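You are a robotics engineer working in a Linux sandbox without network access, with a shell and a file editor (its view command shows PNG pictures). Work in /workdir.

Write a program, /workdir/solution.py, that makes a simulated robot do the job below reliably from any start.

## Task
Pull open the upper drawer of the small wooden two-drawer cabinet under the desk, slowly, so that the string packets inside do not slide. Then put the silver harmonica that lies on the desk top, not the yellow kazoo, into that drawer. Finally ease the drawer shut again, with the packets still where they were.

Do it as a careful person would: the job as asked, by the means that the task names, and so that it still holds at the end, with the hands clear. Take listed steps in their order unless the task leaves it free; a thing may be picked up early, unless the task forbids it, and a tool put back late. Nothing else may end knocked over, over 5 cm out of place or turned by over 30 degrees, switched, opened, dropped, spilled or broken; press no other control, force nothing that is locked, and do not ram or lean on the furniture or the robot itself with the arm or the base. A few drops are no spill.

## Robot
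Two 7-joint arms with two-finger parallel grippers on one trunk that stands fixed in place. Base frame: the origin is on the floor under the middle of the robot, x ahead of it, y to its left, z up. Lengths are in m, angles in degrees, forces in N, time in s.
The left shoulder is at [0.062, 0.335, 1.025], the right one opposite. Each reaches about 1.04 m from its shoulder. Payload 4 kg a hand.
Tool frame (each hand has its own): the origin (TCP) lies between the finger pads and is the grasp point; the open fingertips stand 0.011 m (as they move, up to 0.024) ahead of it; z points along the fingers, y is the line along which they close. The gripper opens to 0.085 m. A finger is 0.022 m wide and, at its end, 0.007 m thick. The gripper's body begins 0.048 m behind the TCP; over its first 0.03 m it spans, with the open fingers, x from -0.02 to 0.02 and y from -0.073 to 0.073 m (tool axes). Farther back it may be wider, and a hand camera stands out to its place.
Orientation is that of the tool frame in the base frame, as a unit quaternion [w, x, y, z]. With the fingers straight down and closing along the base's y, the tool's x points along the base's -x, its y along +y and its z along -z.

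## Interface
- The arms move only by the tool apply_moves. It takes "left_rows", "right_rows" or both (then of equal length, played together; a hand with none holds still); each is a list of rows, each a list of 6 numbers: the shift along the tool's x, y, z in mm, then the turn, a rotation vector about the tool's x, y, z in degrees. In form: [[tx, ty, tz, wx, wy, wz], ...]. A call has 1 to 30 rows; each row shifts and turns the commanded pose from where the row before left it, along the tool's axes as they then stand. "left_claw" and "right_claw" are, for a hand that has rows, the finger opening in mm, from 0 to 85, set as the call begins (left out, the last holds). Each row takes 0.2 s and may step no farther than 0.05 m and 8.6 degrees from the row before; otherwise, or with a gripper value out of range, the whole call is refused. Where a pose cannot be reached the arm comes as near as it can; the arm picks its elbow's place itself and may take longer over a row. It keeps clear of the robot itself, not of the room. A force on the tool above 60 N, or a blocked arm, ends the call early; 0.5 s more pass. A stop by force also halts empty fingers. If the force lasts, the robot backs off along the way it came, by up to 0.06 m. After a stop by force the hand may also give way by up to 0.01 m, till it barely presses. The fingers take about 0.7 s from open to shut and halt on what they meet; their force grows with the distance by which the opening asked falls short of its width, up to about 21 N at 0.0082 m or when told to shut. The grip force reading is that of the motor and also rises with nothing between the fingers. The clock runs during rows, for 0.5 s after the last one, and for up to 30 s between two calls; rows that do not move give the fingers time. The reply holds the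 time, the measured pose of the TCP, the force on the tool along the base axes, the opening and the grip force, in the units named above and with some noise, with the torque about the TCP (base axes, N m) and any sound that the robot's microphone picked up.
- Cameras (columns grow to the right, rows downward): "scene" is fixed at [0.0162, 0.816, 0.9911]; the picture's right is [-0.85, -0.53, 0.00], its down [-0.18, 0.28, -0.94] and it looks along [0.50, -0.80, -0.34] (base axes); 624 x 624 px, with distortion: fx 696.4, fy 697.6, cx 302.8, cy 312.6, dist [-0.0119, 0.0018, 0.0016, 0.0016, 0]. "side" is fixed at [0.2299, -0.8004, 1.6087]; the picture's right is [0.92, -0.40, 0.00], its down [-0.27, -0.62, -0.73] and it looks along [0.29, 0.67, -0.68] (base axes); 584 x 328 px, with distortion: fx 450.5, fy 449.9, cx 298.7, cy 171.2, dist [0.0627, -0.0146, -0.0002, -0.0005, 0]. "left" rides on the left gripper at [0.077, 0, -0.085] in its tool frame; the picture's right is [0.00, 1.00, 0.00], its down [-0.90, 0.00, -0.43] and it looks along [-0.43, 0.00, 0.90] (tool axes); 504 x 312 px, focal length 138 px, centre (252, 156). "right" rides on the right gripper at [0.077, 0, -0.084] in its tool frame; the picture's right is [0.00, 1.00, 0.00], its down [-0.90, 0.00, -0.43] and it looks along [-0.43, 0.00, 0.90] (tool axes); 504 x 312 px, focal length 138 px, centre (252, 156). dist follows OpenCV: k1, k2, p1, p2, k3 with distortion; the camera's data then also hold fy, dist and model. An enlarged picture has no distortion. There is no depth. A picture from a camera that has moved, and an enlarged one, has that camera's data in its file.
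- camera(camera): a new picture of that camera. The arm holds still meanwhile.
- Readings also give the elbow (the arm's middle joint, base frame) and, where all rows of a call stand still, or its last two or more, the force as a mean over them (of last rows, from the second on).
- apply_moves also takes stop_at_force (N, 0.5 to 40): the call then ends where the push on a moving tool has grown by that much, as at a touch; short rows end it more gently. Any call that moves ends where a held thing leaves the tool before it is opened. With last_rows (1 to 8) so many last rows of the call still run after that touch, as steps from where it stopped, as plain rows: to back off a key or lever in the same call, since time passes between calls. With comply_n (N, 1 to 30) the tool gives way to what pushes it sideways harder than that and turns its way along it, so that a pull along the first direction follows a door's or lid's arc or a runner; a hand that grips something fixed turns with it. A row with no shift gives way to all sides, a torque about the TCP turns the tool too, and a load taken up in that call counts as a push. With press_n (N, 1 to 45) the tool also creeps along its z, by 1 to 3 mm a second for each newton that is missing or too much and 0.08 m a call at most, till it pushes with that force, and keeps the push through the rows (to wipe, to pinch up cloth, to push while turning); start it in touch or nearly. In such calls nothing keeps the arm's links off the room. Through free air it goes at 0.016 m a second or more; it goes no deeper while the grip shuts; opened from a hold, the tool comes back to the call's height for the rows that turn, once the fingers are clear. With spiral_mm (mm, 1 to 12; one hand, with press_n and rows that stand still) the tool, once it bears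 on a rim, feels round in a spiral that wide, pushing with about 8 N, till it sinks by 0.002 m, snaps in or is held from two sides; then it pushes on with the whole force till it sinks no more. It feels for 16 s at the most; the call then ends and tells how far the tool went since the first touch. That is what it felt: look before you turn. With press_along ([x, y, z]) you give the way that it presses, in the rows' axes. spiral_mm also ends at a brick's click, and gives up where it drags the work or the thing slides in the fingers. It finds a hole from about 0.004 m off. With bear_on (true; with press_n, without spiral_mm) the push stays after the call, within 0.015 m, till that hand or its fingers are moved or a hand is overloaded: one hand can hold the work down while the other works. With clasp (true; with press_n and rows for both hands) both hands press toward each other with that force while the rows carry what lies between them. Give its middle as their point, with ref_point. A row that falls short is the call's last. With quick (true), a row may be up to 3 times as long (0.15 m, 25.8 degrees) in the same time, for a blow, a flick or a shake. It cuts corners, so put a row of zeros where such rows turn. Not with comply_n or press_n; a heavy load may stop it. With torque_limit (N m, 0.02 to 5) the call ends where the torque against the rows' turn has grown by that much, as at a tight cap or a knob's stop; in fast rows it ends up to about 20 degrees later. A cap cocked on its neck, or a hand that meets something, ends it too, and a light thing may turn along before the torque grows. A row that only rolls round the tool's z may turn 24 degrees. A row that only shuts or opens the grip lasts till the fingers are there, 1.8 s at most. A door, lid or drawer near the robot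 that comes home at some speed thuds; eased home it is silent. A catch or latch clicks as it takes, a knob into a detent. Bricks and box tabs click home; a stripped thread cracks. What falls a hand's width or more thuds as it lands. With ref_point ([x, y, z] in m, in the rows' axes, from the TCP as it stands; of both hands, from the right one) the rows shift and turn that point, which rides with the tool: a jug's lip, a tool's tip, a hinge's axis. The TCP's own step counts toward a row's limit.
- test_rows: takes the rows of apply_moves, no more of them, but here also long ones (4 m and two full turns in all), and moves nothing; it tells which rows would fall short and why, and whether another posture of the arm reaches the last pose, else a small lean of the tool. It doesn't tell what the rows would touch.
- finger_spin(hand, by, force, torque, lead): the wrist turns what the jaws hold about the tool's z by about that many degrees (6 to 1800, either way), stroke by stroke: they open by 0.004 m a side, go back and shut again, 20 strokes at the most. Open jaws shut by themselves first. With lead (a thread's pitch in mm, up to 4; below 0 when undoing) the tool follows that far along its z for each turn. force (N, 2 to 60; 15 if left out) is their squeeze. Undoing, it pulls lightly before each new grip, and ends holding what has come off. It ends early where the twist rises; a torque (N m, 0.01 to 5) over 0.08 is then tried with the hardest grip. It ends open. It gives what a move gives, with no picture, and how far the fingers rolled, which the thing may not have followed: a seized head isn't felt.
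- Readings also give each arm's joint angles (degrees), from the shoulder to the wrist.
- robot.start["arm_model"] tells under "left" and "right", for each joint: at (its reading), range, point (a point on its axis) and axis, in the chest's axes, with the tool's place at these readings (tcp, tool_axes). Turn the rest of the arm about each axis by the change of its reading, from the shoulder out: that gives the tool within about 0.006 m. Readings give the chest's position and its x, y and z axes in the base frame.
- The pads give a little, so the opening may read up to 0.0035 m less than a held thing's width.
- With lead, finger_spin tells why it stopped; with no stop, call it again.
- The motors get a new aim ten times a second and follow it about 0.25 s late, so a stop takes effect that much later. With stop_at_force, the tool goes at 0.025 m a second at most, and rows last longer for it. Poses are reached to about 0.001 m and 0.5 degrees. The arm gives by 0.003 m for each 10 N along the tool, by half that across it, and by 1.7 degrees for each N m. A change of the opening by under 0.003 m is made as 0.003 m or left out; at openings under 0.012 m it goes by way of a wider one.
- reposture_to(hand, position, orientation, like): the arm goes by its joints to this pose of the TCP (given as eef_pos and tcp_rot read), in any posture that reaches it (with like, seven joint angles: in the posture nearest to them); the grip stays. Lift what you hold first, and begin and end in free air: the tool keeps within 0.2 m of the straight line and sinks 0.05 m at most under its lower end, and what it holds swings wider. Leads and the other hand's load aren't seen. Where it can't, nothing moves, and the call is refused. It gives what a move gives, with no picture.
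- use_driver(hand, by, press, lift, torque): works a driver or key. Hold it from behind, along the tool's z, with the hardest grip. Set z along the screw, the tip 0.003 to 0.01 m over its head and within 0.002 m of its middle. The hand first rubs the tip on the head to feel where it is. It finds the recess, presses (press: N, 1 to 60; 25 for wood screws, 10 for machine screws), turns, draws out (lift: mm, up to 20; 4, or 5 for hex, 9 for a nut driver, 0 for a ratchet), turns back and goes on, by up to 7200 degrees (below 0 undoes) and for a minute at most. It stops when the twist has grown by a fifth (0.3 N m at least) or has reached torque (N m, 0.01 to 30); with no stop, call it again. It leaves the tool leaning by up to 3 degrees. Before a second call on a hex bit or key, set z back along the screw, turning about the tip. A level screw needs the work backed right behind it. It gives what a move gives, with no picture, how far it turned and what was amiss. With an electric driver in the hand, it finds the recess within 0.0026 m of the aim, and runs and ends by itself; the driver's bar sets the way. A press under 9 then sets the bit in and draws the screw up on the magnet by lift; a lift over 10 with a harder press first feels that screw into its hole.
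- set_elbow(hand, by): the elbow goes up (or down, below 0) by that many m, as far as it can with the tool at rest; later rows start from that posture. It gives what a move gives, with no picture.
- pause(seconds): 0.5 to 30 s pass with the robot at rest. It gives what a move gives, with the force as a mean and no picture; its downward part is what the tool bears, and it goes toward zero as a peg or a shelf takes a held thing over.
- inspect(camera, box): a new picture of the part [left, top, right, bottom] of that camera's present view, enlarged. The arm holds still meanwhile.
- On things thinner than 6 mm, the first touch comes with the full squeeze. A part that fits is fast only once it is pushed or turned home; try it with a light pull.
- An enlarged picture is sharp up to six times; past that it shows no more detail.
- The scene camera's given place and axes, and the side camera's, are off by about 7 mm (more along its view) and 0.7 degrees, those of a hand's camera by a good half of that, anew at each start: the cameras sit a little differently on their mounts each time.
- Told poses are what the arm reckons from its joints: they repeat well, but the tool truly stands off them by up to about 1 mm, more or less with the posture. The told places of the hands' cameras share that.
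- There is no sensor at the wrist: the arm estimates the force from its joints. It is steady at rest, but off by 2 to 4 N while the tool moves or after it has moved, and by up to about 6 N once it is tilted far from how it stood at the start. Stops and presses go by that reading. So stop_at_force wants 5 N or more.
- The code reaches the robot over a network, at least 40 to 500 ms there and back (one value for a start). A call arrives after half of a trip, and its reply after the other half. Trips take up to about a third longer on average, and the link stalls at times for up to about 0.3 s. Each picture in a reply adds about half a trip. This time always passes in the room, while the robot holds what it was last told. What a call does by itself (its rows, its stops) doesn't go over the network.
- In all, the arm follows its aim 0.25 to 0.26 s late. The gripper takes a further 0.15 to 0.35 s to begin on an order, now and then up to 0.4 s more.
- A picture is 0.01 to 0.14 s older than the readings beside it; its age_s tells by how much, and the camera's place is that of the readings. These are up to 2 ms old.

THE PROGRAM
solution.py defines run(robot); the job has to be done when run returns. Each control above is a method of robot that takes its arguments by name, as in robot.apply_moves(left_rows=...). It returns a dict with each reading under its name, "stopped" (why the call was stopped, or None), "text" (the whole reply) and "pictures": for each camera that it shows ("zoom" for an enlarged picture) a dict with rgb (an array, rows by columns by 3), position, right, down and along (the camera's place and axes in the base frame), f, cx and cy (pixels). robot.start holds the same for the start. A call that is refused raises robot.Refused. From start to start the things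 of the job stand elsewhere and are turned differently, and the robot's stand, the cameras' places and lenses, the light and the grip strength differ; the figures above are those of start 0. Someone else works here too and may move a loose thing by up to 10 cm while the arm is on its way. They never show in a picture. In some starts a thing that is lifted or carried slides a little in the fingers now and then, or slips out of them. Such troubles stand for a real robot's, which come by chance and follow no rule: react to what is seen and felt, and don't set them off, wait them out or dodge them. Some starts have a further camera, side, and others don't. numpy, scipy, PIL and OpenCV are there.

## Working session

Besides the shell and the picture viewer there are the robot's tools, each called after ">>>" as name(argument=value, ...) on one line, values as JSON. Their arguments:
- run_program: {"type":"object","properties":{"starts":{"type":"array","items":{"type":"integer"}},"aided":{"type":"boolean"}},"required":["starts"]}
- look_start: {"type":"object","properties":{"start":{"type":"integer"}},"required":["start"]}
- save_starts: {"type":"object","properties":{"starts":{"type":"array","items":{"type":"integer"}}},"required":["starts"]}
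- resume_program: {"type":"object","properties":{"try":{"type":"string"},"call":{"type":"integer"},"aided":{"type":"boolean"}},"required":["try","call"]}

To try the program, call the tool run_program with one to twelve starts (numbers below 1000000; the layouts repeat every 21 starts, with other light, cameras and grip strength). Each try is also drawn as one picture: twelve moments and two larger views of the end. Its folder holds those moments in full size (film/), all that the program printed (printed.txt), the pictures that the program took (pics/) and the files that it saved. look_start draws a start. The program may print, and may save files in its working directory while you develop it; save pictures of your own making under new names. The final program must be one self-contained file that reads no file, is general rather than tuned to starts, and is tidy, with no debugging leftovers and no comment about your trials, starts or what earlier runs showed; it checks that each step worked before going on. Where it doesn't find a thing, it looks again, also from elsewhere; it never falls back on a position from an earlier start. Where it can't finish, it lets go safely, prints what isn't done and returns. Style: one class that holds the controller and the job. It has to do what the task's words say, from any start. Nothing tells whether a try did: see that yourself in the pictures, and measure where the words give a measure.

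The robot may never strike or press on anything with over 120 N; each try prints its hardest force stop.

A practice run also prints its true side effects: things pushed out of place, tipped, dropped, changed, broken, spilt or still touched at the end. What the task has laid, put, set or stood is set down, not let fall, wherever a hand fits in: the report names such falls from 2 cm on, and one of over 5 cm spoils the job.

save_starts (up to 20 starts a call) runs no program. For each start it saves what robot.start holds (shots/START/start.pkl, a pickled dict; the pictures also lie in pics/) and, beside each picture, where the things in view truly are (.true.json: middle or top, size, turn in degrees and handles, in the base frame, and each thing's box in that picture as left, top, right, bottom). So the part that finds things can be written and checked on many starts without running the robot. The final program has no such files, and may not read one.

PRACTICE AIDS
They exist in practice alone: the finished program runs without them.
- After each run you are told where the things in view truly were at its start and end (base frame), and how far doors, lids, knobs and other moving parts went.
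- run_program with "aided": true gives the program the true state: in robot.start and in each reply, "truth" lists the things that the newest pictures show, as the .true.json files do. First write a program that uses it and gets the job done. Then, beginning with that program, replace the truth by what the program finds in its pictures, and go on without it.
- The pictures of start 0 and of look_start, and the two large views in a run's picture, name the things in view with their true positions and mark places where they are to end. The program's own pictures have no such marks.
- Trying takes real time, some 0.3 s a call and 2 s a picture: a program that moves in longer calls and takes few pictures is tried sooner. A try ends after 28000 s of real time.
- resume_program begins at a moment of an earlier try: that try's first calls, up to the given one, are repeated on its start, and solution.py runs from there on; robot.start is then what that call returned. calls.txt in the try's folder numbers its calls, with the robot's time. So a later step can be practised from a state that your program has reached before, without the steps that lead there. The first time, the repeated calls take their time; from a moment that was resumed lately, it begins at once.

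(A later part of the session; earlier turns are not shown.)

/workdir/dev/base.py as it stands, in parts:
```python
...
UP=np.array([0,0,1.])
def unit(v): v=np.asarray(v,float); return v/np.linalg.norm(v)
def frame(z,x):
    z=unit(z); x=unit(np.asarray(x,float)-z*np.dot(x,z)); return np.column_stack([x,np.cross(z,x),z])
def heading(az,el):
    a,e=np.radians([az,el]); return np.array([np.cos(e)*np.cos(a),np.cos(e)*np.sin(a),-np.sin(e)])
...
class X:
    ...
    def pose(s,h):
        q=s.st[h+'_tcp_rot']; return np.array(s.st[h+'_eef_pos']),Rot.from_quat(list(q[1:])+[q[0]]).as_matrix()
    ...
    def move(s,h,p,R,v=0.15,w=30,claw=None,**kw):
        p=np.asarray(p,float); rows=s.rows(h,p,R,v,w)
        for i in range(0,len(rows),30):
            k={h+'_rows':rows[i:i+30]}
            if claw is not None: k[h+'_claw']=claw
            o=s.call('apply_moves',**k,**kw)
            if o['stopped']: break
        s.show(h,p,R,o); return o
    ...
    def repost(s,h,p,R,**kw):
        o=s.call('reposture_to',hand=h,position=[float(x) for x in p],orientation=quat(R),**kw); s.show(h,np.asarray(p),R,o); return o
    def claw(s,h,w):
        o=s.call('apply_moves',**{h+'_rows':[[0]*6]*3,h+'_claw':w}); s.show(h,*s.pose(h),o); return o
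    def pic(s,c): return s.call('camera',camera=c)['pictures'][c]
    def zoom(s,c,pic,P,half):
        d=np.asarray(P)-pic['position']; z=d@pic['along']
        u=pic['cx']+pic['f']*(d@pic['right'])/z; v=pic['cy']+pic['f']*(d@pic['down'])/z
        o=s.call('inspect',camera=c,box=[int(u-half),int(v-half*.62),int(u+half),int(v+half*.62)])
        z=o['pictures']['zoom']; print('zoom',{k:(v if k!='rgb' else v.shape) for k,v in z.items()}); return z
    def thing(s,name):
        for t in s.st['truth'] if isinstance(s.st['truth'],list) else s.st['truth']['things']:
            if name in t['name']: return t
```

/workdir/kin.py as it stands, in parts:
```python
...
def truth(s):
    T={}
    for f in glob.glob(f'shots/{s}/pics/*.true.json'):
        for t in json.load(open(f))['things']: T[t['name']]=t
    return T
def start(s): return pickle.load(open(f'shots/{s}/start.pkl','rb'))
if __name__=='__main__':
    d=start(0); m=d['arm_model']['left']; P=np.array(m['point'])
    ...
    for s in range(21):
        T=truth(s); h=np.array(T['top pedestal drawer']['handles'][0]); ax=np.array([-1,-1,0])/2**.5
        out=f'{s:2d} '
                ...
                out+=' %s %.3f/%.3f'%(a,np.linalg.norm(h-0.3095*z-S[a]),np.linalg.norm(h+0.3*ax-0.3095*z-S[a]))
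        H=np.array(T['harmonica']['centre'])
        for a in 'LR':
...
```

View /workdir/runs/003_start0/film.png

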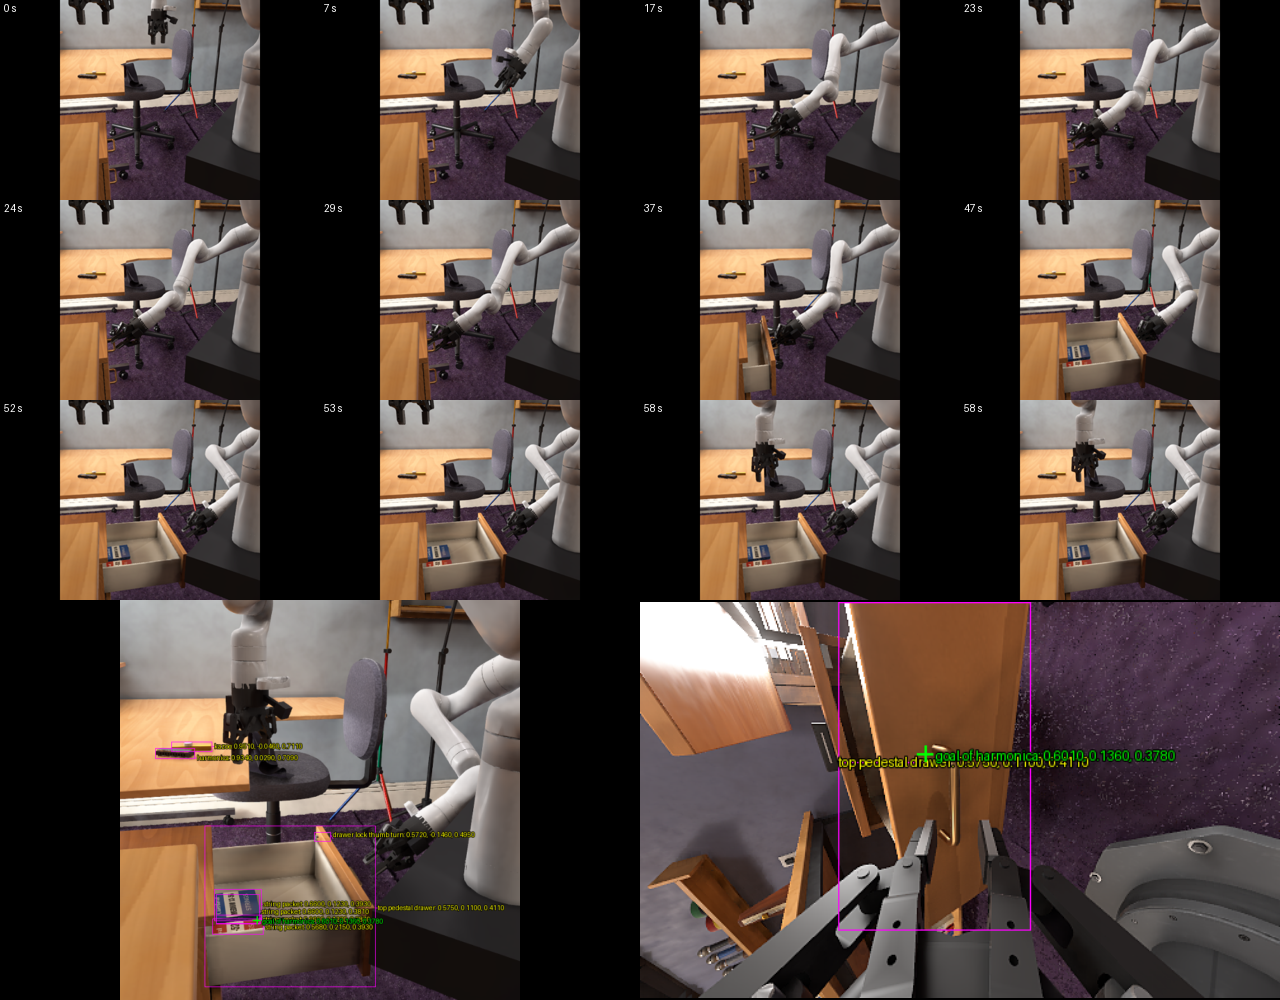

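```bash
cd /workdir; cat > grid.py <<'E'
import sys,cv2,numpy as np,os
def grid(ims,nc,out,scale=1.0):
    ims=[cv2.resize(i,None,fx=scale,fy=scale,interpolation=cv2.INTER_AREA) if scale!=1 else i for i in ims]
    H=max(i.shape[0] for i in ims);W=max(i.shape[1] for i in ims)
    nr=(len(ims)+nc-1)//nc
    M=np.zeros((H*nr,W*nc,3),np.uint8)
    for k,i in enumerate(ims): M[k//nc*H:k//nc*H+i.shape[0],k%nc*W:k%nc*W+i.shape[1]]=i
    cv2.imwrite(out,M)
if __name__=='__main__':
    ims=[]
    for f in sys.argv[3:]:
        im=cv2.imread(f); cv2.putText(im,f.split('/')[1][-9:]+' '+os.path.basename(f)[:-4],(5,15),0,0.45,(0,255,0),1); ims.append(im)
    grid(ims,int(sys.argv[1]),'viz/g.png',float(sys.argv[2]))
E
p=runs/003_start0/pics; python3 grid.py 3 1 $p/003_right.png $p/004_zoom.png $p/006_right.png $p/007_zoom.png $p/010_right.png $p/011_zoom.png $p/015_zoom.png $p/036_left.png $p/037_zoom.png; cp viz/g.png viz/g1.png; python3 grid.py 3 0.8 $p/017_zoom.png $p/024_zoom.png $p/034_scene.png
```

```text
(no output)
```

View /workdir/viz/g1.png

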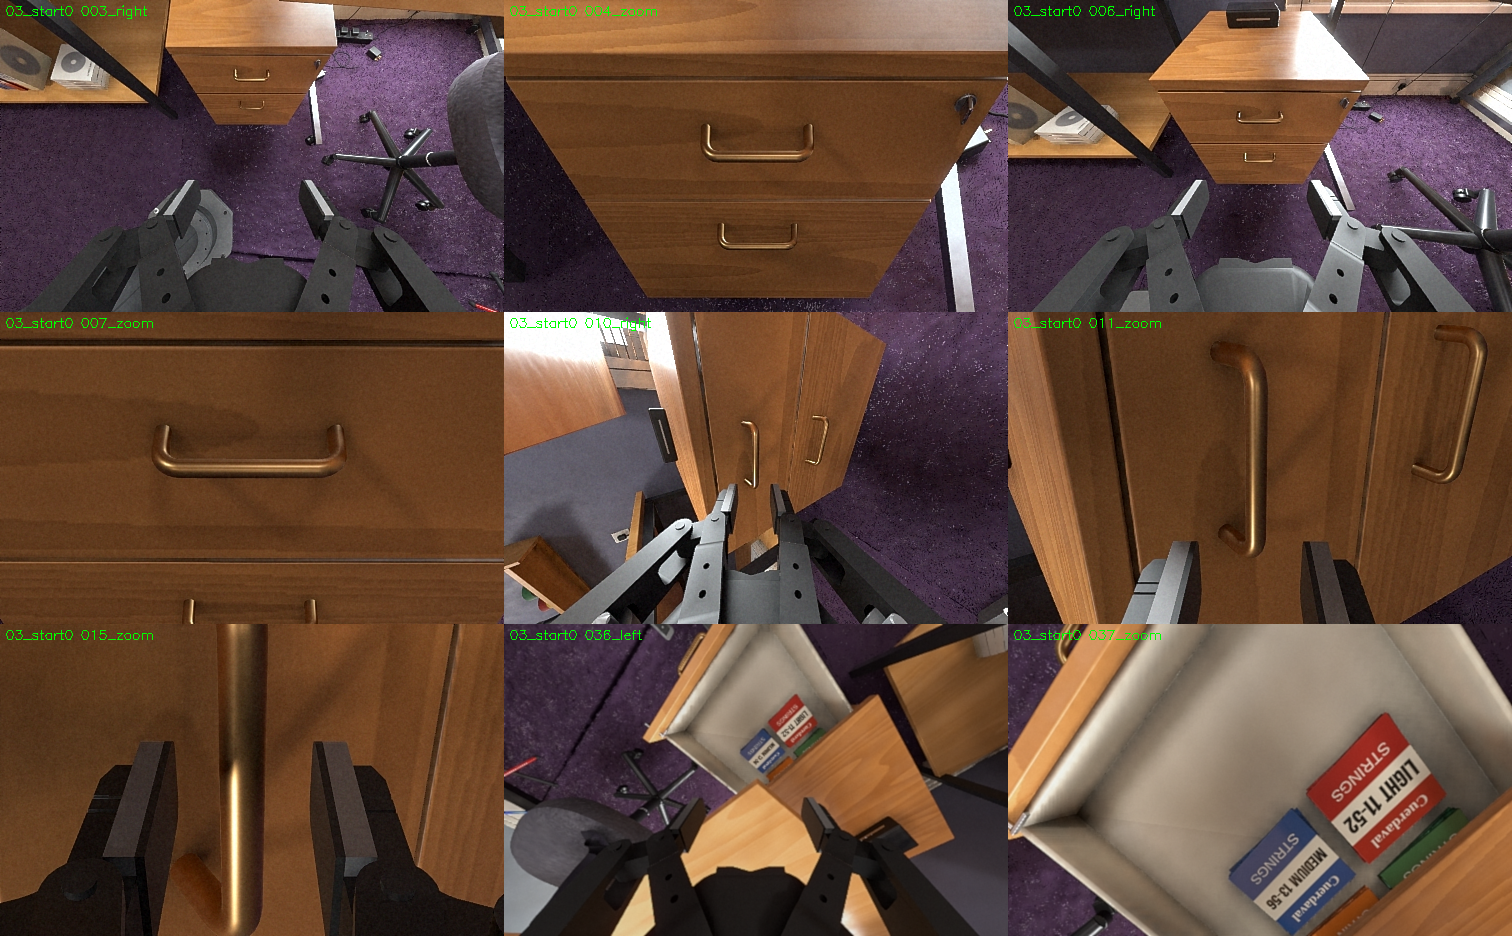

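View /workdir/viz/g.png

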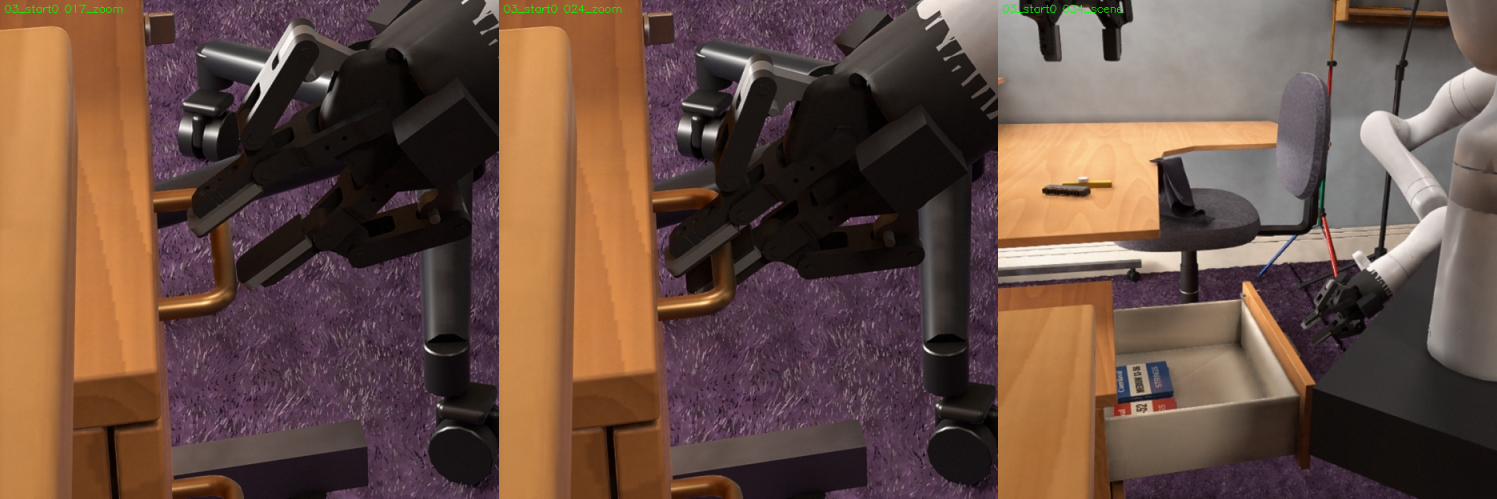

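```bash
cd /workdir; cat > vis.py <<'E'
import numpy as np, cv2, json
from scipy.spatial.transform import Rotation as Rot
def load(path):
    c=json.load(open(path.replace('.png','.json')))
    c={k:(np.array(v) if isinstance(v,list) else v) for k,v in c.items()}
    c['rgb']=cv2.imread(path)[:,:,::-1].copy(); return c
def project(c,P):
    d=np.asarray(P)-c['position']; z=d@c['along']; x=d@c['right']/z; y=d@c['down']/z
    if 'dist' in c:
        k1,k2,p1,p2,k3=c['dist'][:5]; r=x*x+y*y; g=1+k1*r+k2*r*r+k3*r**3
        x,y=x*g+2*p1*x*y+p2*(r+2*x*x),y*g+p1*(r+2*y*y)+2*p2*x*y
    return np.stack([c['cx']+c['f']*x,c['cy']+c.get('fy',c['f'])*y],-1),z
def rect(c,o,ex,ey,xr,yr,res,gridstep=None):
    xs=np.arange(xr[0],xr[1],res); ys=np.arange(yr[1],yr[0],-res)
    P=o+xs[None,:,None]*ex+ys[:,None,None]*ey
    uv,z=project(c,P); uv[z<0.01]=-10
    im=cv2.remap(c['rgb'],uv.astype(np.float32)-0.5,None,cv2.INTER_LINEAR)[:,:,::-1].copy()
    if gridstep:
        ov=im.copy()
        for g in np.arange(np.ceil(xr[0]/gridstep),xr[1]/gridstep)*gridstep:
            u=int(round((g-xr[0])/res)); cv2.line(ov,(u,0),(u,len(ys)),(0,255,0),1); cv2.putText(im,'%d'%round(g*1000),(u+1,10),0,0.35,(255,255,0),1);cv2.putText(ov,'%d'%round(g*1000),(u+1,10),0,0.35,(255,255,0),1)
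        for g in np.arange(np.ceil(yr[0]/gridstep),yr[1]/gridstep)*gridstep:
            v=int(round((yr[1]-g)/res)); cv2.line(ov,(0,v),(len(xs),v),(0,255,0),1); cv2.putText(im,'%d'%round(g*1000),(1,v-1),0,0.35,(255,255,0),1);cv2.putText(ov,'%d'%round(g*1000),(1,v-1),0,0.35,(255,255,0),1)
        im=cv2.addWeighted(im,0.65,ov,0.35,0)
    return im
E
cat > t.py <<'E'
from vis import *; from kin import *; from grid import grid
best=[]
for s in range(40):
    d=start(s)
    for cam in('scene','side'):
        c=d['pictures'][cam]
        for h in('left','right'):
            p=np.array(d[h+'_eef_pos']); v=p+[0,0,0.1]-c['position']; dist=np.linalg.norm(v); v/=dist
            uv,z=project(c,np.array([p,p+[0,0,0.22]])); H,W=c['rgb'].shape[:2]
            if (uv>0).all() and (uv[:,0]<W-30).all() and (uv[:,1]<H).all(): best.append((abs(v[1]),abs(v[0]),s,cam,h,c['f']/dist))
ims=[]
for b in sorted(best,reverse=True)[:3]:
    print(b); d=start(b[2]); p=np.array(d[b[4]+'_eef_pos'])
    im=rect(d['pictures'][b[3]],p,np.array([-1.,0,0]),np.array([0,0,1.]),(-0.12,0.14),(-0.03,0.3),0.0006,0.02)
    ims.append((255*(im/255.)**0.6).astype(np.uint8))
grid(ims,3,'viz/g.png')
c=load('runs/003_start0/pics/004_zoom.png'); ax=np.array([-1,-1,0])/2**.5; al=np.cross([0,0,1.],ax); H=np.array([0.634,0.169,0.0])
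ims=[rect(c,H-ax*0.035,al,np.array([0,0,1.]),(-0.26,0.26),(-0.02,0.6),0.001,0.05)]
d=start(0)
for cam in('side','left'):
    ims.append(rect(d['pictures'][cam],H+[0,0,0.7],al,-ax,(-0.5,0.7),(-0.4,0.84),0.002,0.1))
grid(ims,3,'viz/g1.png')
E
python3 t.py
```

```text
(np.float64(0.9974067066915967), np.float64(0.07185927281639742), 38, 'scene', 'left', np.float64(457.07920852573415))
(np.float64(0.9960775977389358), np.float64(0.08238235770773147), 38, 'scene', 'right', np.float64(595.4704208925912))
(np.float64(0.9904506408334727), np.float64(0.12636754475794504), 7, 'scene', 'left', np.float64(551.5934755580856))
```

View /workdir/viz/g.png

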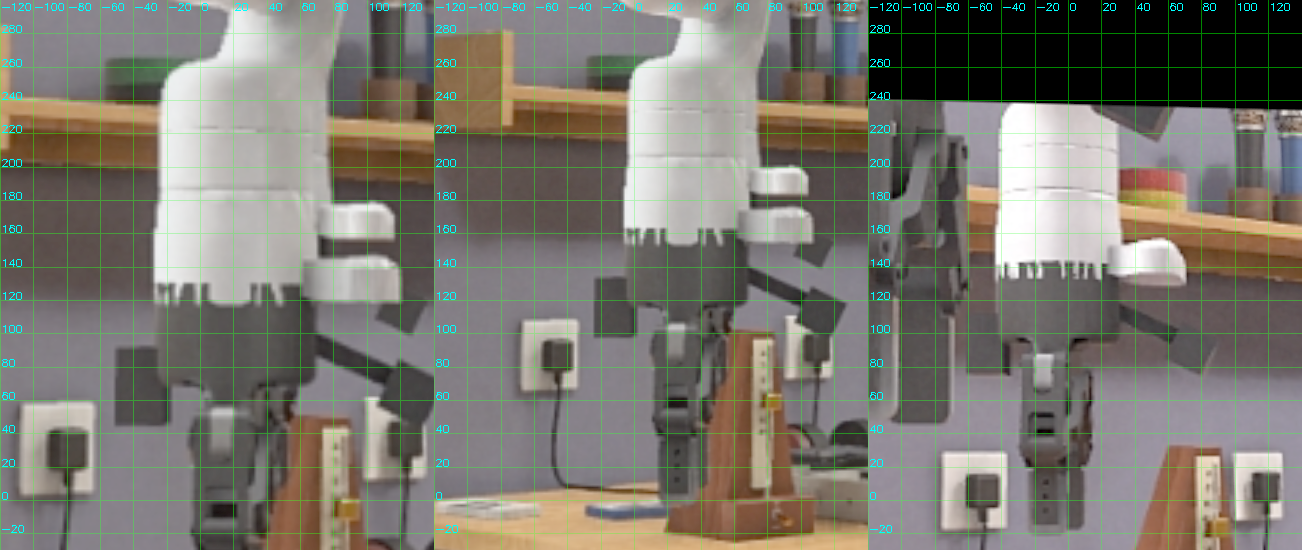

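View /workdir/viz/g1.png

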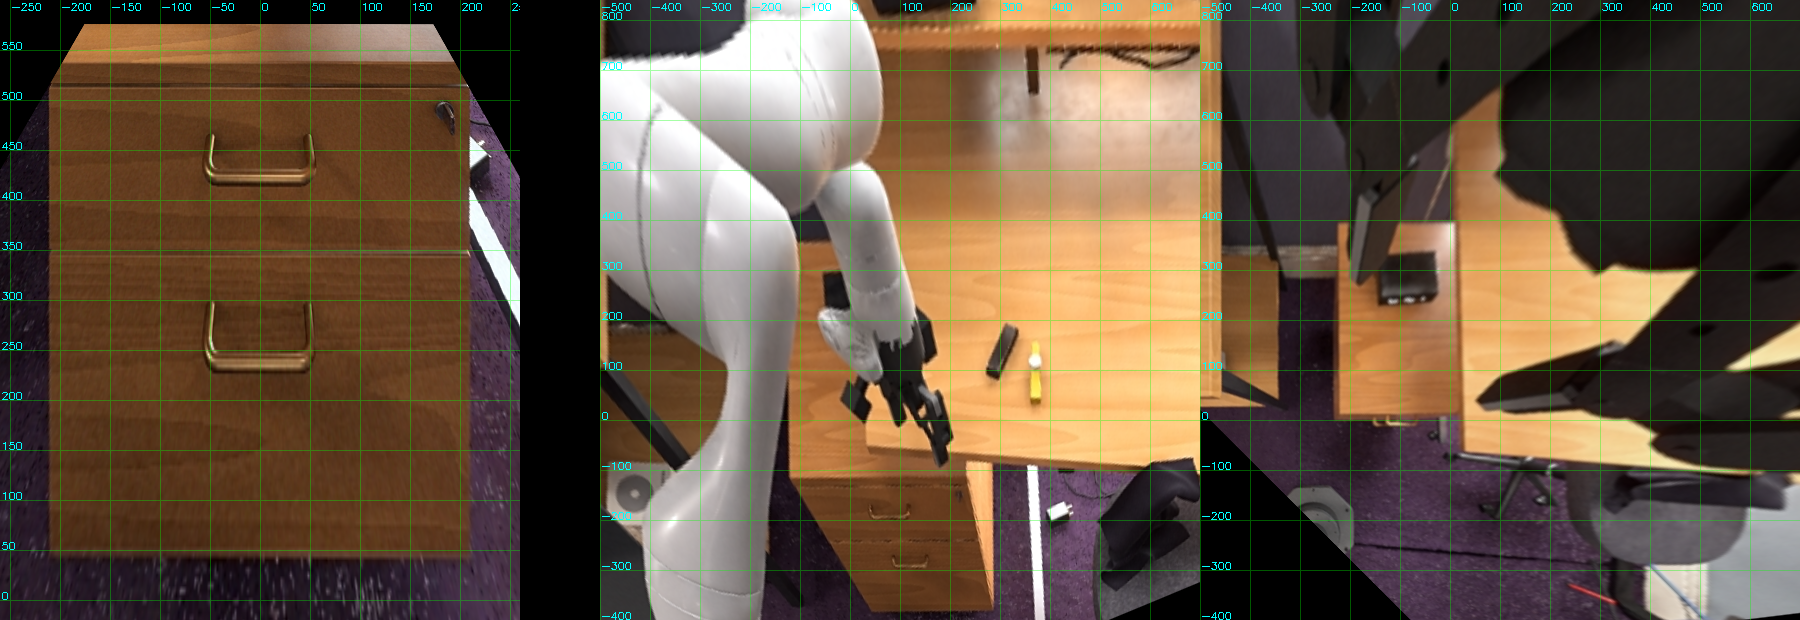

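```bash
cd /workdir; cat > t.py <<'E'
from kin import *
S={'L':np.array([0.062,0.335,1.025]),'R':np.array([0.062,-0.335,1.025])}
def best(H,yaw,a,emin=40,lim=0.728):
    b=(99,0,0)
    for e in range(90,emin-1,-2):
        for m in sorted(range(-70,71,2),key=abs):
            for flip in(0,180):
                az=np.radians(yaw+m+flip); z=np.array([np.cos(np.radians(e))*np.cos(az),np.cos(np.radians(e))*np.sin(az),-np.sin(np.radians(e))])
                if np.linalg.norm(H+[0,0,0.006]-0.3095*z-S[a])<lim and abs(m)<abs(b[0]): b=(m,e,(yaw+m+flip+180)%360-180)
    return b
ax=np.array([-1,-1,0])/2**.5; al=np.cross([0,0,1.],ax)
for s in range(21):
    T=truth(s); H=np.array(T['harmonica']['centre']); hd=np.array(T['top pedestal drawer']['handles'][0])
    print(s,H,'rel %.3f %.3f'%((H-hd)@al,-(H-hd)@ax),'L',best(H,T['harmonica']['yaw'],'L'),'R',best(H,T['harmonica']['yaw'],'R'))
from vis import *; from grid import grid
ims=[]
for s in range(21):
    d=start(s); T=truth(s); hd=np.array(T['top pedestal drawer']['handles'][0]); hd[2]=0.7
    im=rect(d['pictures']['side'],hd,al,-ax,(-0.1,0.6),(-0.15,0.4),0.0025,0.1); cv2.putText(im,str(s),(30,40),0,0.7,(255,0,0),2); ims.append(im)
grid(ims,6,'viz/g.png')
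E
python3 t.py
```

```text
0 [0.934 0.029 0.709] rel 0.311 0.113 L (-14, 40, 7.0) R (0, 42, 21.0)
1 [0.939 0.17  0.709] rel 0.165 0.116 L (0, 54, -27.0) R (99, 0, 0)
2 [ 0.952 -0.052  0.709] rel 0.381 -0.032 L (99, 0, 0) R (30, 40, -3.0)
3 [0.758 0.055 0.709] rel 0.168 0.007 L (0, 78, 44.0) R (0, 76, 44.0)
4 [0.863 0.07  0.709] rel 0.182 -0.008 L (0, 66, -2.0) R (0, 48, -2.0)
5 [0.863 0.21  0.709] rel 0.133 0.091 L (0, 68, 28.0) R (99, 0, 0)
6 [0.948 0.006 0.709] rel 0.287 0.106 L (64, 40, -34.0) R (-50, 40, 32.0)
7 [0.847 0.072 0.709] rel 0.219 0.082 L (0, 70, -31.0) R (20, 42, -11.0)
8 [0.925 0.093 0.709] rel 0.260 0.152 L (14, 40, -51.0) R (99, 0, 0)
9 [0.863 0.021 0.709] rel 0.216 0.057 L (-24, 40, 25.0) R (0, 56, 49.0)
10 [0.822 0.08  0.709] rel 0.095 -0.030 L (0, 76, -27.0) R (12, 44, -15.0)
11 [0.832 0.072 0.709] rel 0.109 0.021 L (-16, 46, 39.0) R (0, 56, 55.0)
12 [0.87  0.112 0.709] rel 0.107 0.076 L (0, 66, -35.0) R (38, 40, 3.0)
13 [0.815 0.172 0.709] rel 0.076 0.030 L (0, 78, 26.0) R (0, 52, 26.0)
14 [0.856 0.089 0.709] rel 0.164 -0.000 L (0, 68, -33.0) R (26, 40, -7.0)
15 [0.966 0.109 0.709] rel 0.227 0.192 L (-34, 40, 7.0) R (99, 0, 0)
16 [0.868 0.142 0.709] rel 0.134 0.047 L (6, 46, -67.0) R (-56, 40, 51.0)
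17 [0.805 0.115 0.709] rel 0.109 0.033 L (-22, 58, 50.0) R (0, 46, 72.0)
18 [0.835 0.279 0.709] rel 0.064 0.220 L (0, 74, 49.0) R (99, 0, 0)
19 [0.842 0.087 0.709] rel 0.105 0.088 L (0, 72, -2.0) R (0, 50, -2.0)
20 [ 0.819 -0.001  0.709] rel 0.201 -0.040 L (0, 70, -19.0) R (0, 60, -19.0)
```

View /workdir/viz/g.png

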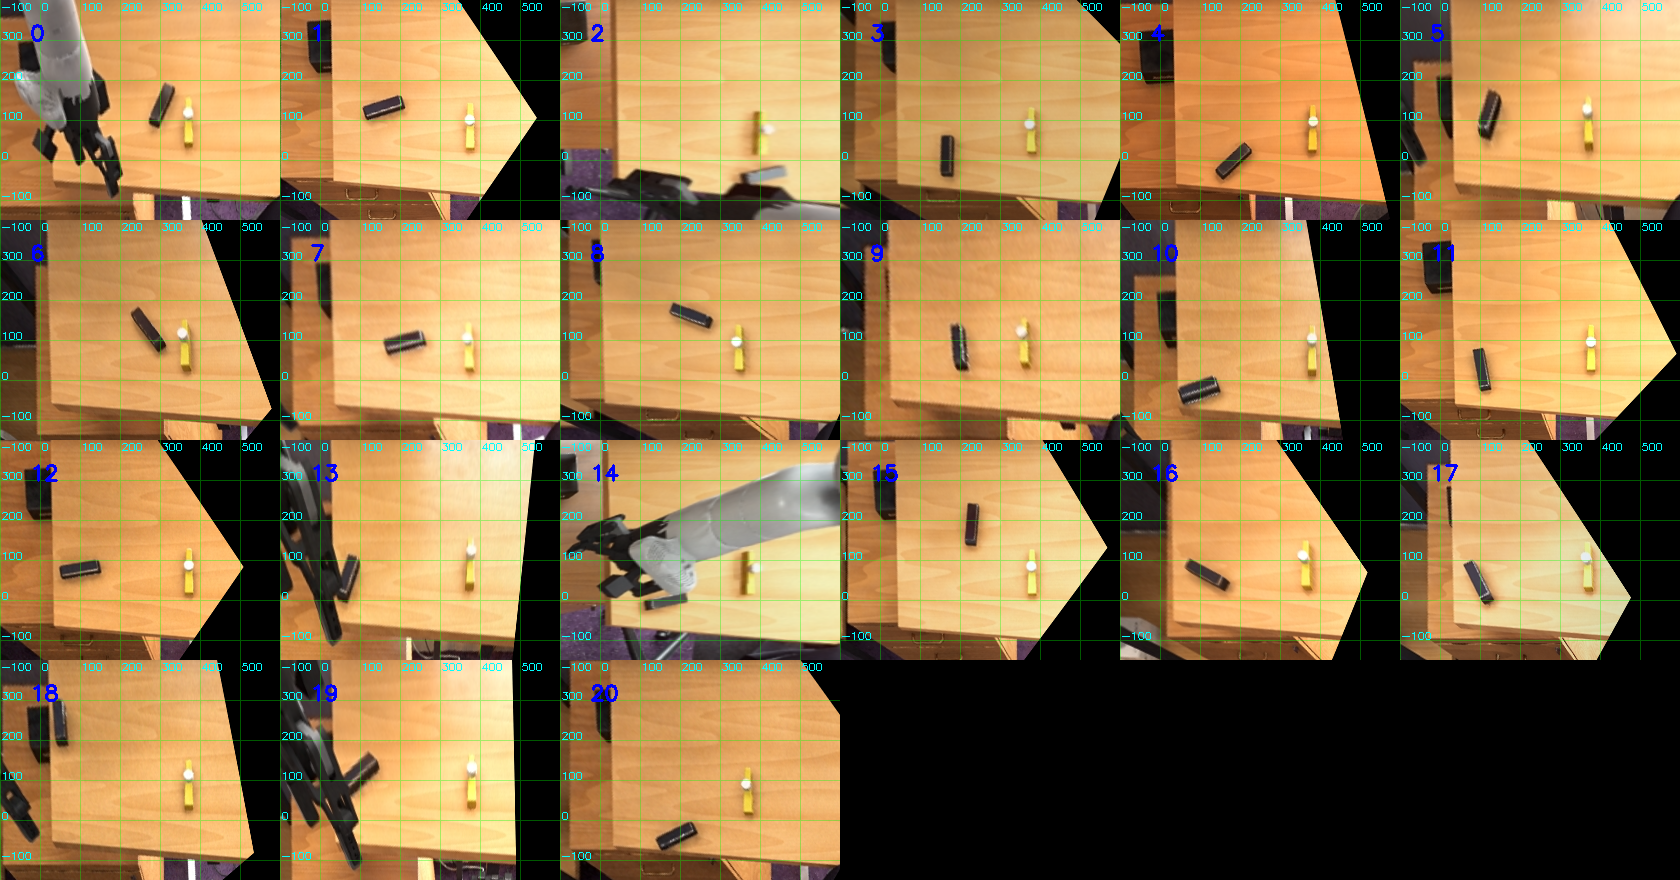

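```bash
cd /workdir; cat dev/base.py > solution.py; cat >> solution.py <<'E'
def run(robot):
    s=X(robot)
    H=np.array(s.thing('drawer')['handles'][0]); ax=unit([-1,-1,0]); al=np.cross(UP,ax)
    T=s.thing('harmonica'); C=np.array(T['centre'])
    h='left'
    def G(az,e): return frame(heading(az,e),heading(az,e-90))
    P=H+al*0.13-ax*0.08; P[2]=0.7
    s.repost('right',[0.45,-0.35,0.95],s.pose('right')[1])
    s.repost(h,P+UP*0.2-heading(-20,0)*0.1,G(-20,60),like=[20,50,0,60,0,40,0])
    p=s.pic(h); s.zoom(h,p,C,60)
    for e,w in((65,50),(40,50),(40,85),(40,0),(30,50),(22,50)):
        R=G(-20,e)
        s.move(h,P+UP*0.06,R,claw=w)
        o=s.move(h,P+UP*0.005,R,v=0.02,stop_at_force=5)
        print('TOUCH',e,w,s.pose(h)[0]-P,o[h+'_contact_force'],o[h+'_wrist_torque'])
        s.move(h,P+UP*0.06,R)
    p=s.pic('scene'); s.zoom('scene',p,P+UP*0.1,110)
    # press and drag
    R=G(-25,42)
    s.move(h,C+UP*0.08,R,claw=0)
    p=s.pic(h); print(s.thing('harmonica'))
    top=C+UP*0.01
    tip=R[:,2]*0.023-R[:,0]*0.011
    s.move(h,top-tip+UP*0.02,R)
    o=s.move(h,top-tip-UP*0.01,R,v=0.02,stop_at_force=5)
    print('TOP',s.pose(h)[0]+tip-top)
    p=s.pic('scene'); s.zoom('scene',p,C,60);print(s.thing('harmonica'))
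    p0=s.pose(h)[0]
    for k in(1,2):
        s.move(h,p0+np.array([-0.045,0.025,0])*k,R,v=0.03)
        p=s.pic('scene'); s.zoom('scene',p,C,60);print(s.thing('harmonica'))
    s.move(h,s.pose(h)[0]+UP*0.08,R,claw=0)
    p=s.pic(h); T=s.thing('harmonica');print(T); C=np.array(T['centre'])
    az=(T['yaw']+90)%180-90; az=az-42 if az>-20 else az+42
    R=G(az,42); print('az',az)
    s.move(h,C+UP*0.08,R,claw=85)
    s.move(h,C+UP*0.012,R,v=0.03,stop_at_force=6)
    p=s.pic(h)
    s.claw(h,0)
    p=s.pic(h);print(s.thing('harmonica'))
    s.move(h,C+UP*0.05,R,v=0.03)
    p=s.pic(h);print(s.thing('harmonica'))
    p=s.pic('scene'); s.zoom('scene',p,C,60)
    s.move(h,C+UP*0.0,R,v=0.02,stop_at_force=5)
    s.claw(h,50)
    s.move(h,C+UP*0.1,R)
E
```

```text
(no output)
```

>>> run_program(starts=[6], aided=true)

```text
start 6: the program ran to its end; ended at 90 s after 51 calls; force stops 0; side effects: none; picture: runs/004_start6/film.png
truly, at the start (base frame, m): top pedestal drawer middle [0.822, 0.286, 0.411], slid to 0.0 (shut 0.0, open 0.38); harmonica middle [0.948, 0.006, 0.709], turned -98.0 degrees
truly, at the end (base frame, m): top pedestal drawer middle [0.822, 0.286, 0.411], slid to 0.0 (shut 0.0, open 0.38); harmonica middle [0.945, 0.008, 0.709], turned -98.0 degrees; kazoo middle [0.986, -0.081, 0.711], turned -45.0 degrees; drawer lock thumb turn middle [0.819, 0.03, 0.495], turned to -0.0 degrees (shut 0.0, open 90.0)
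truly, parts that move: top pedestal drawer slides from 0 (shut) to 380 (open) mm: 0 at the start, 0 to 0 on the way, 0 at the end; drawer lock thumb turn turns from 0 (shut) to 90 (open) degrees: -0 at the start, -0 to -0 on the way, -0 at the end
ilt': 0, 'foot_top_z': [0.7, 0.719]}
t 71.6 left err [-0.7 -1.  -0.6] 0.30 F [-0.2, 1.4, 1.2] w 0.0 25.1 q [12.2, 69.2, -9.0, 67.7, 22.1, -3.7, -9.4] elb [0.4451, 0.2519, 1.1751] None []
zoom {'position': array([-1.2000e-03, -9.6610e-01,  1.2069e+00]), 'right': array([ 0.8541, -0.5201,  0.    ]), 'down': array([-0.1933, -0.3175, -0.9283]), 'along': array([ 0.4829,  0.7929, -0.3717]), 'f': 4381.6, 'cx': -629.7, 'cy': 408.9, 'age_s': 0.053, 'rgb': (624, 624, 3)}
{'name': 'harmonica', 'centre': [0.945, 0.008, 0.709], 'size': [0.1, 0.027, 0.019], 'yaw': -98.0, 'tilt': 0, 'foot_top_z': [0.7, 0.719]}
t 74.0 left err [0.3 0.7 0.5] 0.33 F [-0.1, 1.4, 2.4] w 0.0 25.0 q [10.4, 61.5, -12.8, 68.9, 22.5, 3.5, -8.4] elb [0.4241, 0.2691, 1.227] None []
{'name': 'harmonica', 'centre': [0.945, 0.008, 0.709], 'size': [0.1, 0.027, 0.019], 'yaw': -98.0, 'tilt': 0, 'foot_top_z': [0.7, 0.719]}
az 40.0
t 77.7 left err [-33.3  18.6  10.9] 21.79 F [-1.3, 0.3, 0.6] w 0.085 0.0 q [31.4, 90.0, 42.2, 2.3, -2.0, 58.6, -60.6] elb [0.4231, 0.116, 1.0212] None []
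t 79.5 left err [-33.8  18.9  75.8] 21.44 F [-1.5, 1.2, 1.1] w 0.085 0.1 q [31.5, 90.3, 42.3, 2.2, -1.9, 58.7, -61.3] elb [0.4221, 0.1161, 1.0189] None []
t 81.7 left err [0. 0. 0.] 0.00 F [-1.4, 1.4, 1.0] w 0.0 27.1 q [31.5, 90.3, 42.3, 2.2, -1.9, 58.7, -61.3] elb [0.4221, 0.1161, 1.0189] None []
{'name': 'harmonica', 'centre': [0.945, 0.008, 0.709], 'size': [0.1, 0.027, 0.019], 'yaw': -98.0, 'tilt': 0, 'foot_top_z': [0.7, 0.719]}
t 83.3 left err [-33.9  18.7  37.1] 20.86 F [-1.9, 2.0, 0.4] w 0.0 27.4 q [31.7, 90.4, 42.6, 2.5, -1.6, 58.5, -62.3] elb [0.422, 0.115, 1.0182] None []
{'name': 'harmonica', 'centre': [0.945, 0.008, 0.709], 'size': [0.1, 0.027, 0.019], 'yaw': -98.0, 'tilt': 0, 'foot_top_z': [0.7, 0.719]}
zoom {'position': array([-1.2000e-03, -9.6610e-01,  1.2069e+00]), 'right': array([ 0.8541, -0.5201,  0.    ]), 'down': array([-0.1933, -0.3175, -0.9283]), 'along': array([ 0.4829,  0.7929, -0.3717]), 'f': 4381.6, 'cx': -619.3, 'cy': 408.9, 'age_s': 0.098, 'rgb': (624, 624, 3)}
t 87.2 left err [-35.6  19.3  81.8] 20.05 F [0.9, 1.4, 1.2] w 0.0 27.8 q [31.6, 91.2, 47.2, 1.4, -5.6, 59.4, -63.7] elb [0.4221, 0.1159, 1.012] None []
t 89.3 left err [0. 0. 0.] 0.00 F [0.7, 1.3, 1.2] w 0.0499 0.0 q [31.6, 91.2, 47.2, 1.4, -5.6, 59.4, -63.7] elb [0.4221, 0.1159, 1.012] None []
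t 90.4 left err [-35.8  19.6 -17.5] 19.54 F [0.8, 1.5, 1.6] w 0.0499 0.1 q [31.8, 91.2, 47.4, 1.5, -5.4, 59.4, -64.6] elb [0.4212, 0.115, 1.0121] None []
```

```bash
cd /workdir; grep -v -E "^(zoom)" runs/004_start6/printed.txt | sed 's/stopped in row/STOP/; s/(left hand).*got//' | cut -c1-200 | head -40; ls runs/004_start6/pics | grep png | tr '\n' ' '
```

```text
t 1.8 right err [-0.2 -0.6  0. ] 0.20 F [0.7, 0.8, 0.5] w 0.085 0.0 q [-50.7, 38.5, -76.2, 103.4, 39.6, 70.9, 143.1] elb [0.2149, -0.535, 1.358] None []
t 10.1 left err [-0.2  0.2 -0.5] 0.27 F [0.5, -0.6, 0.2] w 0.085 0.1 q [6.5, 42.5, -15.7, 81.8, 18.0, 27.8, -9.3] elb [0.3418, 0.304, 1.3359] None []
t 13.1 left err [ 1.4 -0.6  1.3] 0.28 F [1.7, 0.1, 0.1] w 0.0503 0.0 q [10.9, 67.8, -14.6, 51.4, 17.7, 37.2, -5.2] elb [0.4428, 0.2619, 1.1851] None []
t 17.2 left err [-0.4 -0.1 18.4] 0.23 F [0.1, 0.4, 1.0] w 0.0503 0.2 q [11.2, 70.7, -13.6, 51.9, 17.9, 33.6, -5.7] elb [0.4502, 0.258, 1.1649] STOP 17  []
TOUCH 65 50 [-0.00039242 -0.00014466  0.0234    ] [0.1, 0.4, 1.0] [0.21, 0.11, 0.07]
t 18.4 left err [ 0.   0.1 -0.1] 0.16 F [0.4, 1.2, 0.3] w 0.0503 0.0 q [11.1, 67.9, -14.2, 51.1, 17.3, 37.7, -5.1] elb [0.4431, 0.2608, 1.1849] None []
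t 20.6 left err [ 0.2 -0.1  0. ] 0.36 F [0.6, -0.3, 1.9] w 0.0503 0.1 q [16.4, 63.0, 1.5, 81.6, 16.1, -14.9, -13.6] elb [0.4209, 0.229, 1.2161] None []
t 24.7 left err [ 0.9 -0.  16.6] 0.31 F [0.0, -0.4, 2.1] w 0.0503 0.0 q [16.4, 67.5, 1.9, 80.2, 15.2, -18.4, -13.2] elb [0.434, 0.2249, 1.186] STOP 17  []
TOUCH 40 50 [ 9.07575951e-04 -4.46609407e-05  2.16000000e-02] [0.0, -0.4, 2.1] [0.14, 0.24, 0.07]
t 26.1 left err [-1.2  0.1 -0.2] 0.25 F [-0.1, 0.4, 1.8] w 0.0503 0.1 q [16.5, 62.9, 1.6, 82.0, 15.5, -15.4, -13.0] elb [0.421, 0.2291, 1.2173] None []
t 27.7 left err [ 0.4  0.2 -0.7] 0.28 F [-0.3, 1.1, 1.8] w 0.085 0.1 q [16.4, 63.1, 1.4, 81.6, 15.3, -15.0, -13.2] elb [0.422, 0.229, 1.215] None []
t 32.3 left err [ 0.8 -0.1 10.1] 0.33 F [0.2, 0.3, 2.4] w 0.085 0.5 q [17.2, 68.2, 2.8, 79.9, 13.7, -18.8, -12.7] elb [0.4349, 0.22, 1.1811] STOP 20  []
TOUCH 40 85 [ 0.00080758 -0.00014466  0.0151    ] [0.2, 0.3, 2.4] [0.15, 0.18, 0.03]
t 33.7 left err [-1.   0.9 -0.7] 0.37 F [-0.8, 1.2, 1.2] w 0.085 0.0 q [15.9, 63.0, 0.9, 82.0, 15.5, -15.5, -12.5] elb [0.4222, 0.233, 1.2161] None []
t 35.2 left err [ 0.  -0.1  0.5] 0.32 F [-0.6, 0.3, 1.0] w 0.0 25.2 q [15.9, 63.0, 0.7, 81.7, 15.5, -15.2, -12.5] elb [0.4222, 0.233, 1.2161] None []
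t 39.3 left err [ 0.7 -0.9 18.5] 0.26 F [0.3, 1.4, 2.0] w 0.0 26.0 q [17.0, 67.2, 2.3, 80.1, 13.6, -17.8, -12.2] elb [0.4331, 0.2219, 1.187] STOP 17  []
TOUCH 40 0 [ 0.00070758 -0.00094466  0.0235    ] [0.3, 1.4, 2.0] [0.09, 0.14, 0.03]
t 40.5 left err [-0.5  1.2  0. ] 0.32 F [-0.1, 1.1, 0.8] w 0.0 25.6 q [16.2, 62.9, 1.2, 81.9, 14.4, -15.1, -12.1] elb [0.4209, 0.2311, 1.2161] None []
t 42.0 left err [-0.5 -0.4 -0.5] 0.49 F [-0.2, 0.8, 2.1] w 0.0495 0.1 q [17.6, 66.1, 4.1, 87.5, 10.4, -34.3, -10.1] elb [0.429, 0.2192, 1.195] None []
t 46.2 left err [ 1.2  0.3 14.8] 0.31 F [-1.8, 1.9, 3.9] w 0.0495 0.0 q [17.9, 71.1, 4.6, 84.9, 9.1, -36.8, -9.2] elb [0.4409, 0.2128, 1.16] STOP 18  []
TOUCH 30 50 [0.00120758 0.00025534 0.0198    ] [-1.8, 1.9, 3.9] [0.25, 0.37, 0.09]
t 47.6 left err [-0.7 -0.2 -0.2] 0.41 F [-0.6, 1.8, 2.3] w 0.0495 0.0 q [18.2, 65.9, 4.5, 87.5, 8.9, -33.6, -9.2] elb [0.4271, 0.2151, 1.1959] None []
t 49.8 left err [ 0.9 -0.3  0.9] 0.33 F [0.0, 1.1, 2.5] w 0.0495 0.0 q [18.0, 69.9, 4.9, 89.3, 7.2, -47.8, -7.7] elb [0.4371, 0.213, 1.1689] None []
t 54.1 left err [-0.2 -0.  12.6] 0.17 F [-0.8, 0.5, 2.4] w 0.0495 0.2 q [18.0, 75.3, 4.8, 86.4, 6.4, -50.0, -7.2] elb [0.449, 0.21, 1.1309] STOP 18  []
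TOUCH 22 50 [-1.92424049e-04 -4.46609407e-05  1.76000000e-02] [-0.8, 0.5, 2.4] [0.19, 0.28, 0.22]
t 56.3 left err [-0.3 -0.1 -1.3] 0.37 F [-1.6, 1.6, 2.3] w 0.0495 0.0 q [18.3, 69.8, 4.7, 89.4, 6.1, -47.2, -7.0] elb [0.4371, 0.211, 1.1701] None []
t 59.3 left err [-0.3  0.2  0.7] 0.23 F [0.9, 0.5, 1.3] w 0.0 25.3 q [13.9, 82.8, -24.2, 25.4, 23.6, 26.0, 1.6] elb [0.466, 0.2349, 1.0801] None []
{'name': 'harmonica', 'centre': [0.948, 0.006, 0.709], 'size': [0.1, 0.027, 0.019], 'yaw': -98.0, 'tilt': 0, 'foot_top_z': [0.7, 0.719]}
t 60.7 left err [0.  0.6 0.4] 0.27 F [1.4, 0.9, 0.7] w 0.0 25.6 q [13.3, 82.7, -22.3, 30.8, 24.0, 20.6, -0.4] elb [0.467, 0.24, 1.081] None []
t 63.6 left err [ 1.1 -0.3 10. ] 0.50 F [0.4, 0.8, 0.7] w 0.0 25.7 q [13.8, 85.0, -21.8, 28.9, 24.0, 20.1, -0.1] elb [0.468, 0.235, 1.0641] STOP 11  []
TOP [ 1.12009160e-03 -3.12876259e-04  3.54029735e-05]
{'name': 'harmonica', 'centre': [0.949, 0.007, 0.709], 'size': [0.1, 0.027, 0.019], 'yaw': -98.0, 'tilt': 0, 'foot_top_z': [0.7, 0.719]}
t 67.6 left err [-0.5  0.   0.5] 0.33 F [-0.6, 1.7, 1.1] w 0.0 25.1 q [12.5, 75.3, -13.5, 52.2, 23.5, 6.0, -8.0] elb [0.4581, 0.247, 1.133] None []
{'name': 'harmonica', 'centre': [0.945, 0.008, 0.709], 'size': [0.1, 0.027, 0.019], 'yaw': -98.0, 'tilt': 0, 'foot_top_z': [0.7, 0.719]}
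t 71.6 left err [-0.7 -1.  -0.6] 0.30 F [-0.2, 1.4, 1.2] w 0.0 25.1 q [12.2, 69.2, -9.0, 67.7, 22.1, -3.7, -9.4] elb [0.4451, 0.2519, 1.1751] None []
{'name': 'harmonica', 'centre': [0.945, 0.008, 0.709], 'size': [0.1, 0.027, 0.019], 'yaw': -98.0, 'tilt': 0, 'foot_top_z': [0.7, 0.719]}
t 74.0 left err [0.3 0.7 0.5] 0.33 F [-0.1, 1.4, 2.4] w 0.0 25.0 q [10.4, 61.5, -12.8, 68.9, 22.5, 3.5, -8.4] elb [0.4241, 0.2691, 1.227] None []
{'name': 'harmonica', 'centre': [0.945, 0.008, 0.709], 'size': [0.1, 0.027, 0.019], 'yaw': -98.0, 'tilt': 0, 'foot_top_z': [0.7, 0.719]}
az 40.0
t 77.7 left err [-33.3  18.6  10.9] 21.79 F [-1.3, 0.3, 0.6] w 0.085 0.0 q [31.4, 90.0, 42.2, 2.3, -2.0, 58.6, -60.6] elb [0.4231, 0.116, 1.0212] None []
000_left.png 000_right.png 000_scene.png 000_side.png 004_left.png 005_zoom.png 030_scene.png 031_zoom.png 033_left.png 037_scene.png 038_zoom.png 040_scene.png 041_zoom.png 043_scene.png 044_zoom.png 046_left.png 050_left.png 052_left.png 055_left.png 056_scene.png 057_zoom.png 
```

```bash
cd /workdir; cp runs/004_start6/pics/031_zoom.png viz/a.png; cat dev/base.py > solution.py; cat >> solution.py <<'E'
def run(robot):
    s=X(robot)
    H=np.array(s.thing('drawer')['handles'][0]); ax=unit([-1,-1,0]); al=np.cross(UP,ax)
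    T=s.thing('harmonica'); C=np.array(T['centre'])
    h='left'
    def G(az,e): return frame(heading(az,e),heading(az,e-90))
    P=H+al*0.13-ax*0.08; P[2]=0.7
    s.repost('right',[0.45,-0.35,0.95],s.pose('right')[1])
    s.repost(h,P+UP*0.2-heading(-20,0)*0.1,G(-20,60),like=[20,50,0,60,0,40,0])
    R=G(-25,42)
    s.move(h,C+UP*0.08,R,claw=0)
    top=C+UP*0.01
    tip=R[:,2]*0.023-R[:,0]*0.011
    s.move(h,top-tip+UP*0.012,R)
    o=s.move(h,top-tip-UP*0.01,R,v=0.02,stop_at_force=5)
    p0=s.pose(h)[0]
    down=[float(x) for x in R.T@-UP]
    s.move(h,p0,R,press_n=7,press_along=down)
    for k in(1,2):
        s.move(h,p0+np.array([-0.045,0.025,0])*k,R,v=0.03,press_n=7,press_along=down)
        p=s.pic('left');print(s.thing('harmonica'))
    s.move(h,s.pose(h)[0]+UP*0.08,R,claw=0)
    p=s.pic(h); T=s.thing('harmonica');print(T); C=np.array(T['centre'])
    az=(T['yaw'])%180-50; print('az',az)
    if C[0]>0.9:
        s.move(h,[0.55,0.35,0.95],G(0,70)); h='right'
        s.repost(h,[0.7,-0.15,0.9],G(20,60),like=[0,50,0,60,0,40,0])
    R=G(az,40)
    tip=R[:,2]*0.018
    s.move(h,C+UP*0.08-tip,R,claw=85)
    C[2]=0.7; tip[2]=0
    s.move(h,C+UP*0.026-tip*0.5,R,v=0.03,stop_at_force=6)
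    p=s.pic(h)
    for w in (70,55,40,0):
        s.claw(h,w)
        p=s.pic(h);print(s.thing('harmonica'))
    s.move(h,C+UP*0.06,R,v=0.03)
    p=s.pic(h);print(s.thing('harmonica'))
    p=s.pic('scene'); s.zoom('scene',p,C,60)
    s.move(h,C+UP*0.01,R,v=0.02,stop_at_force=5)
    s.claw(h,50)
    s.move(h,C+UP*0.1,R)
E
```

```text
(no output)
```

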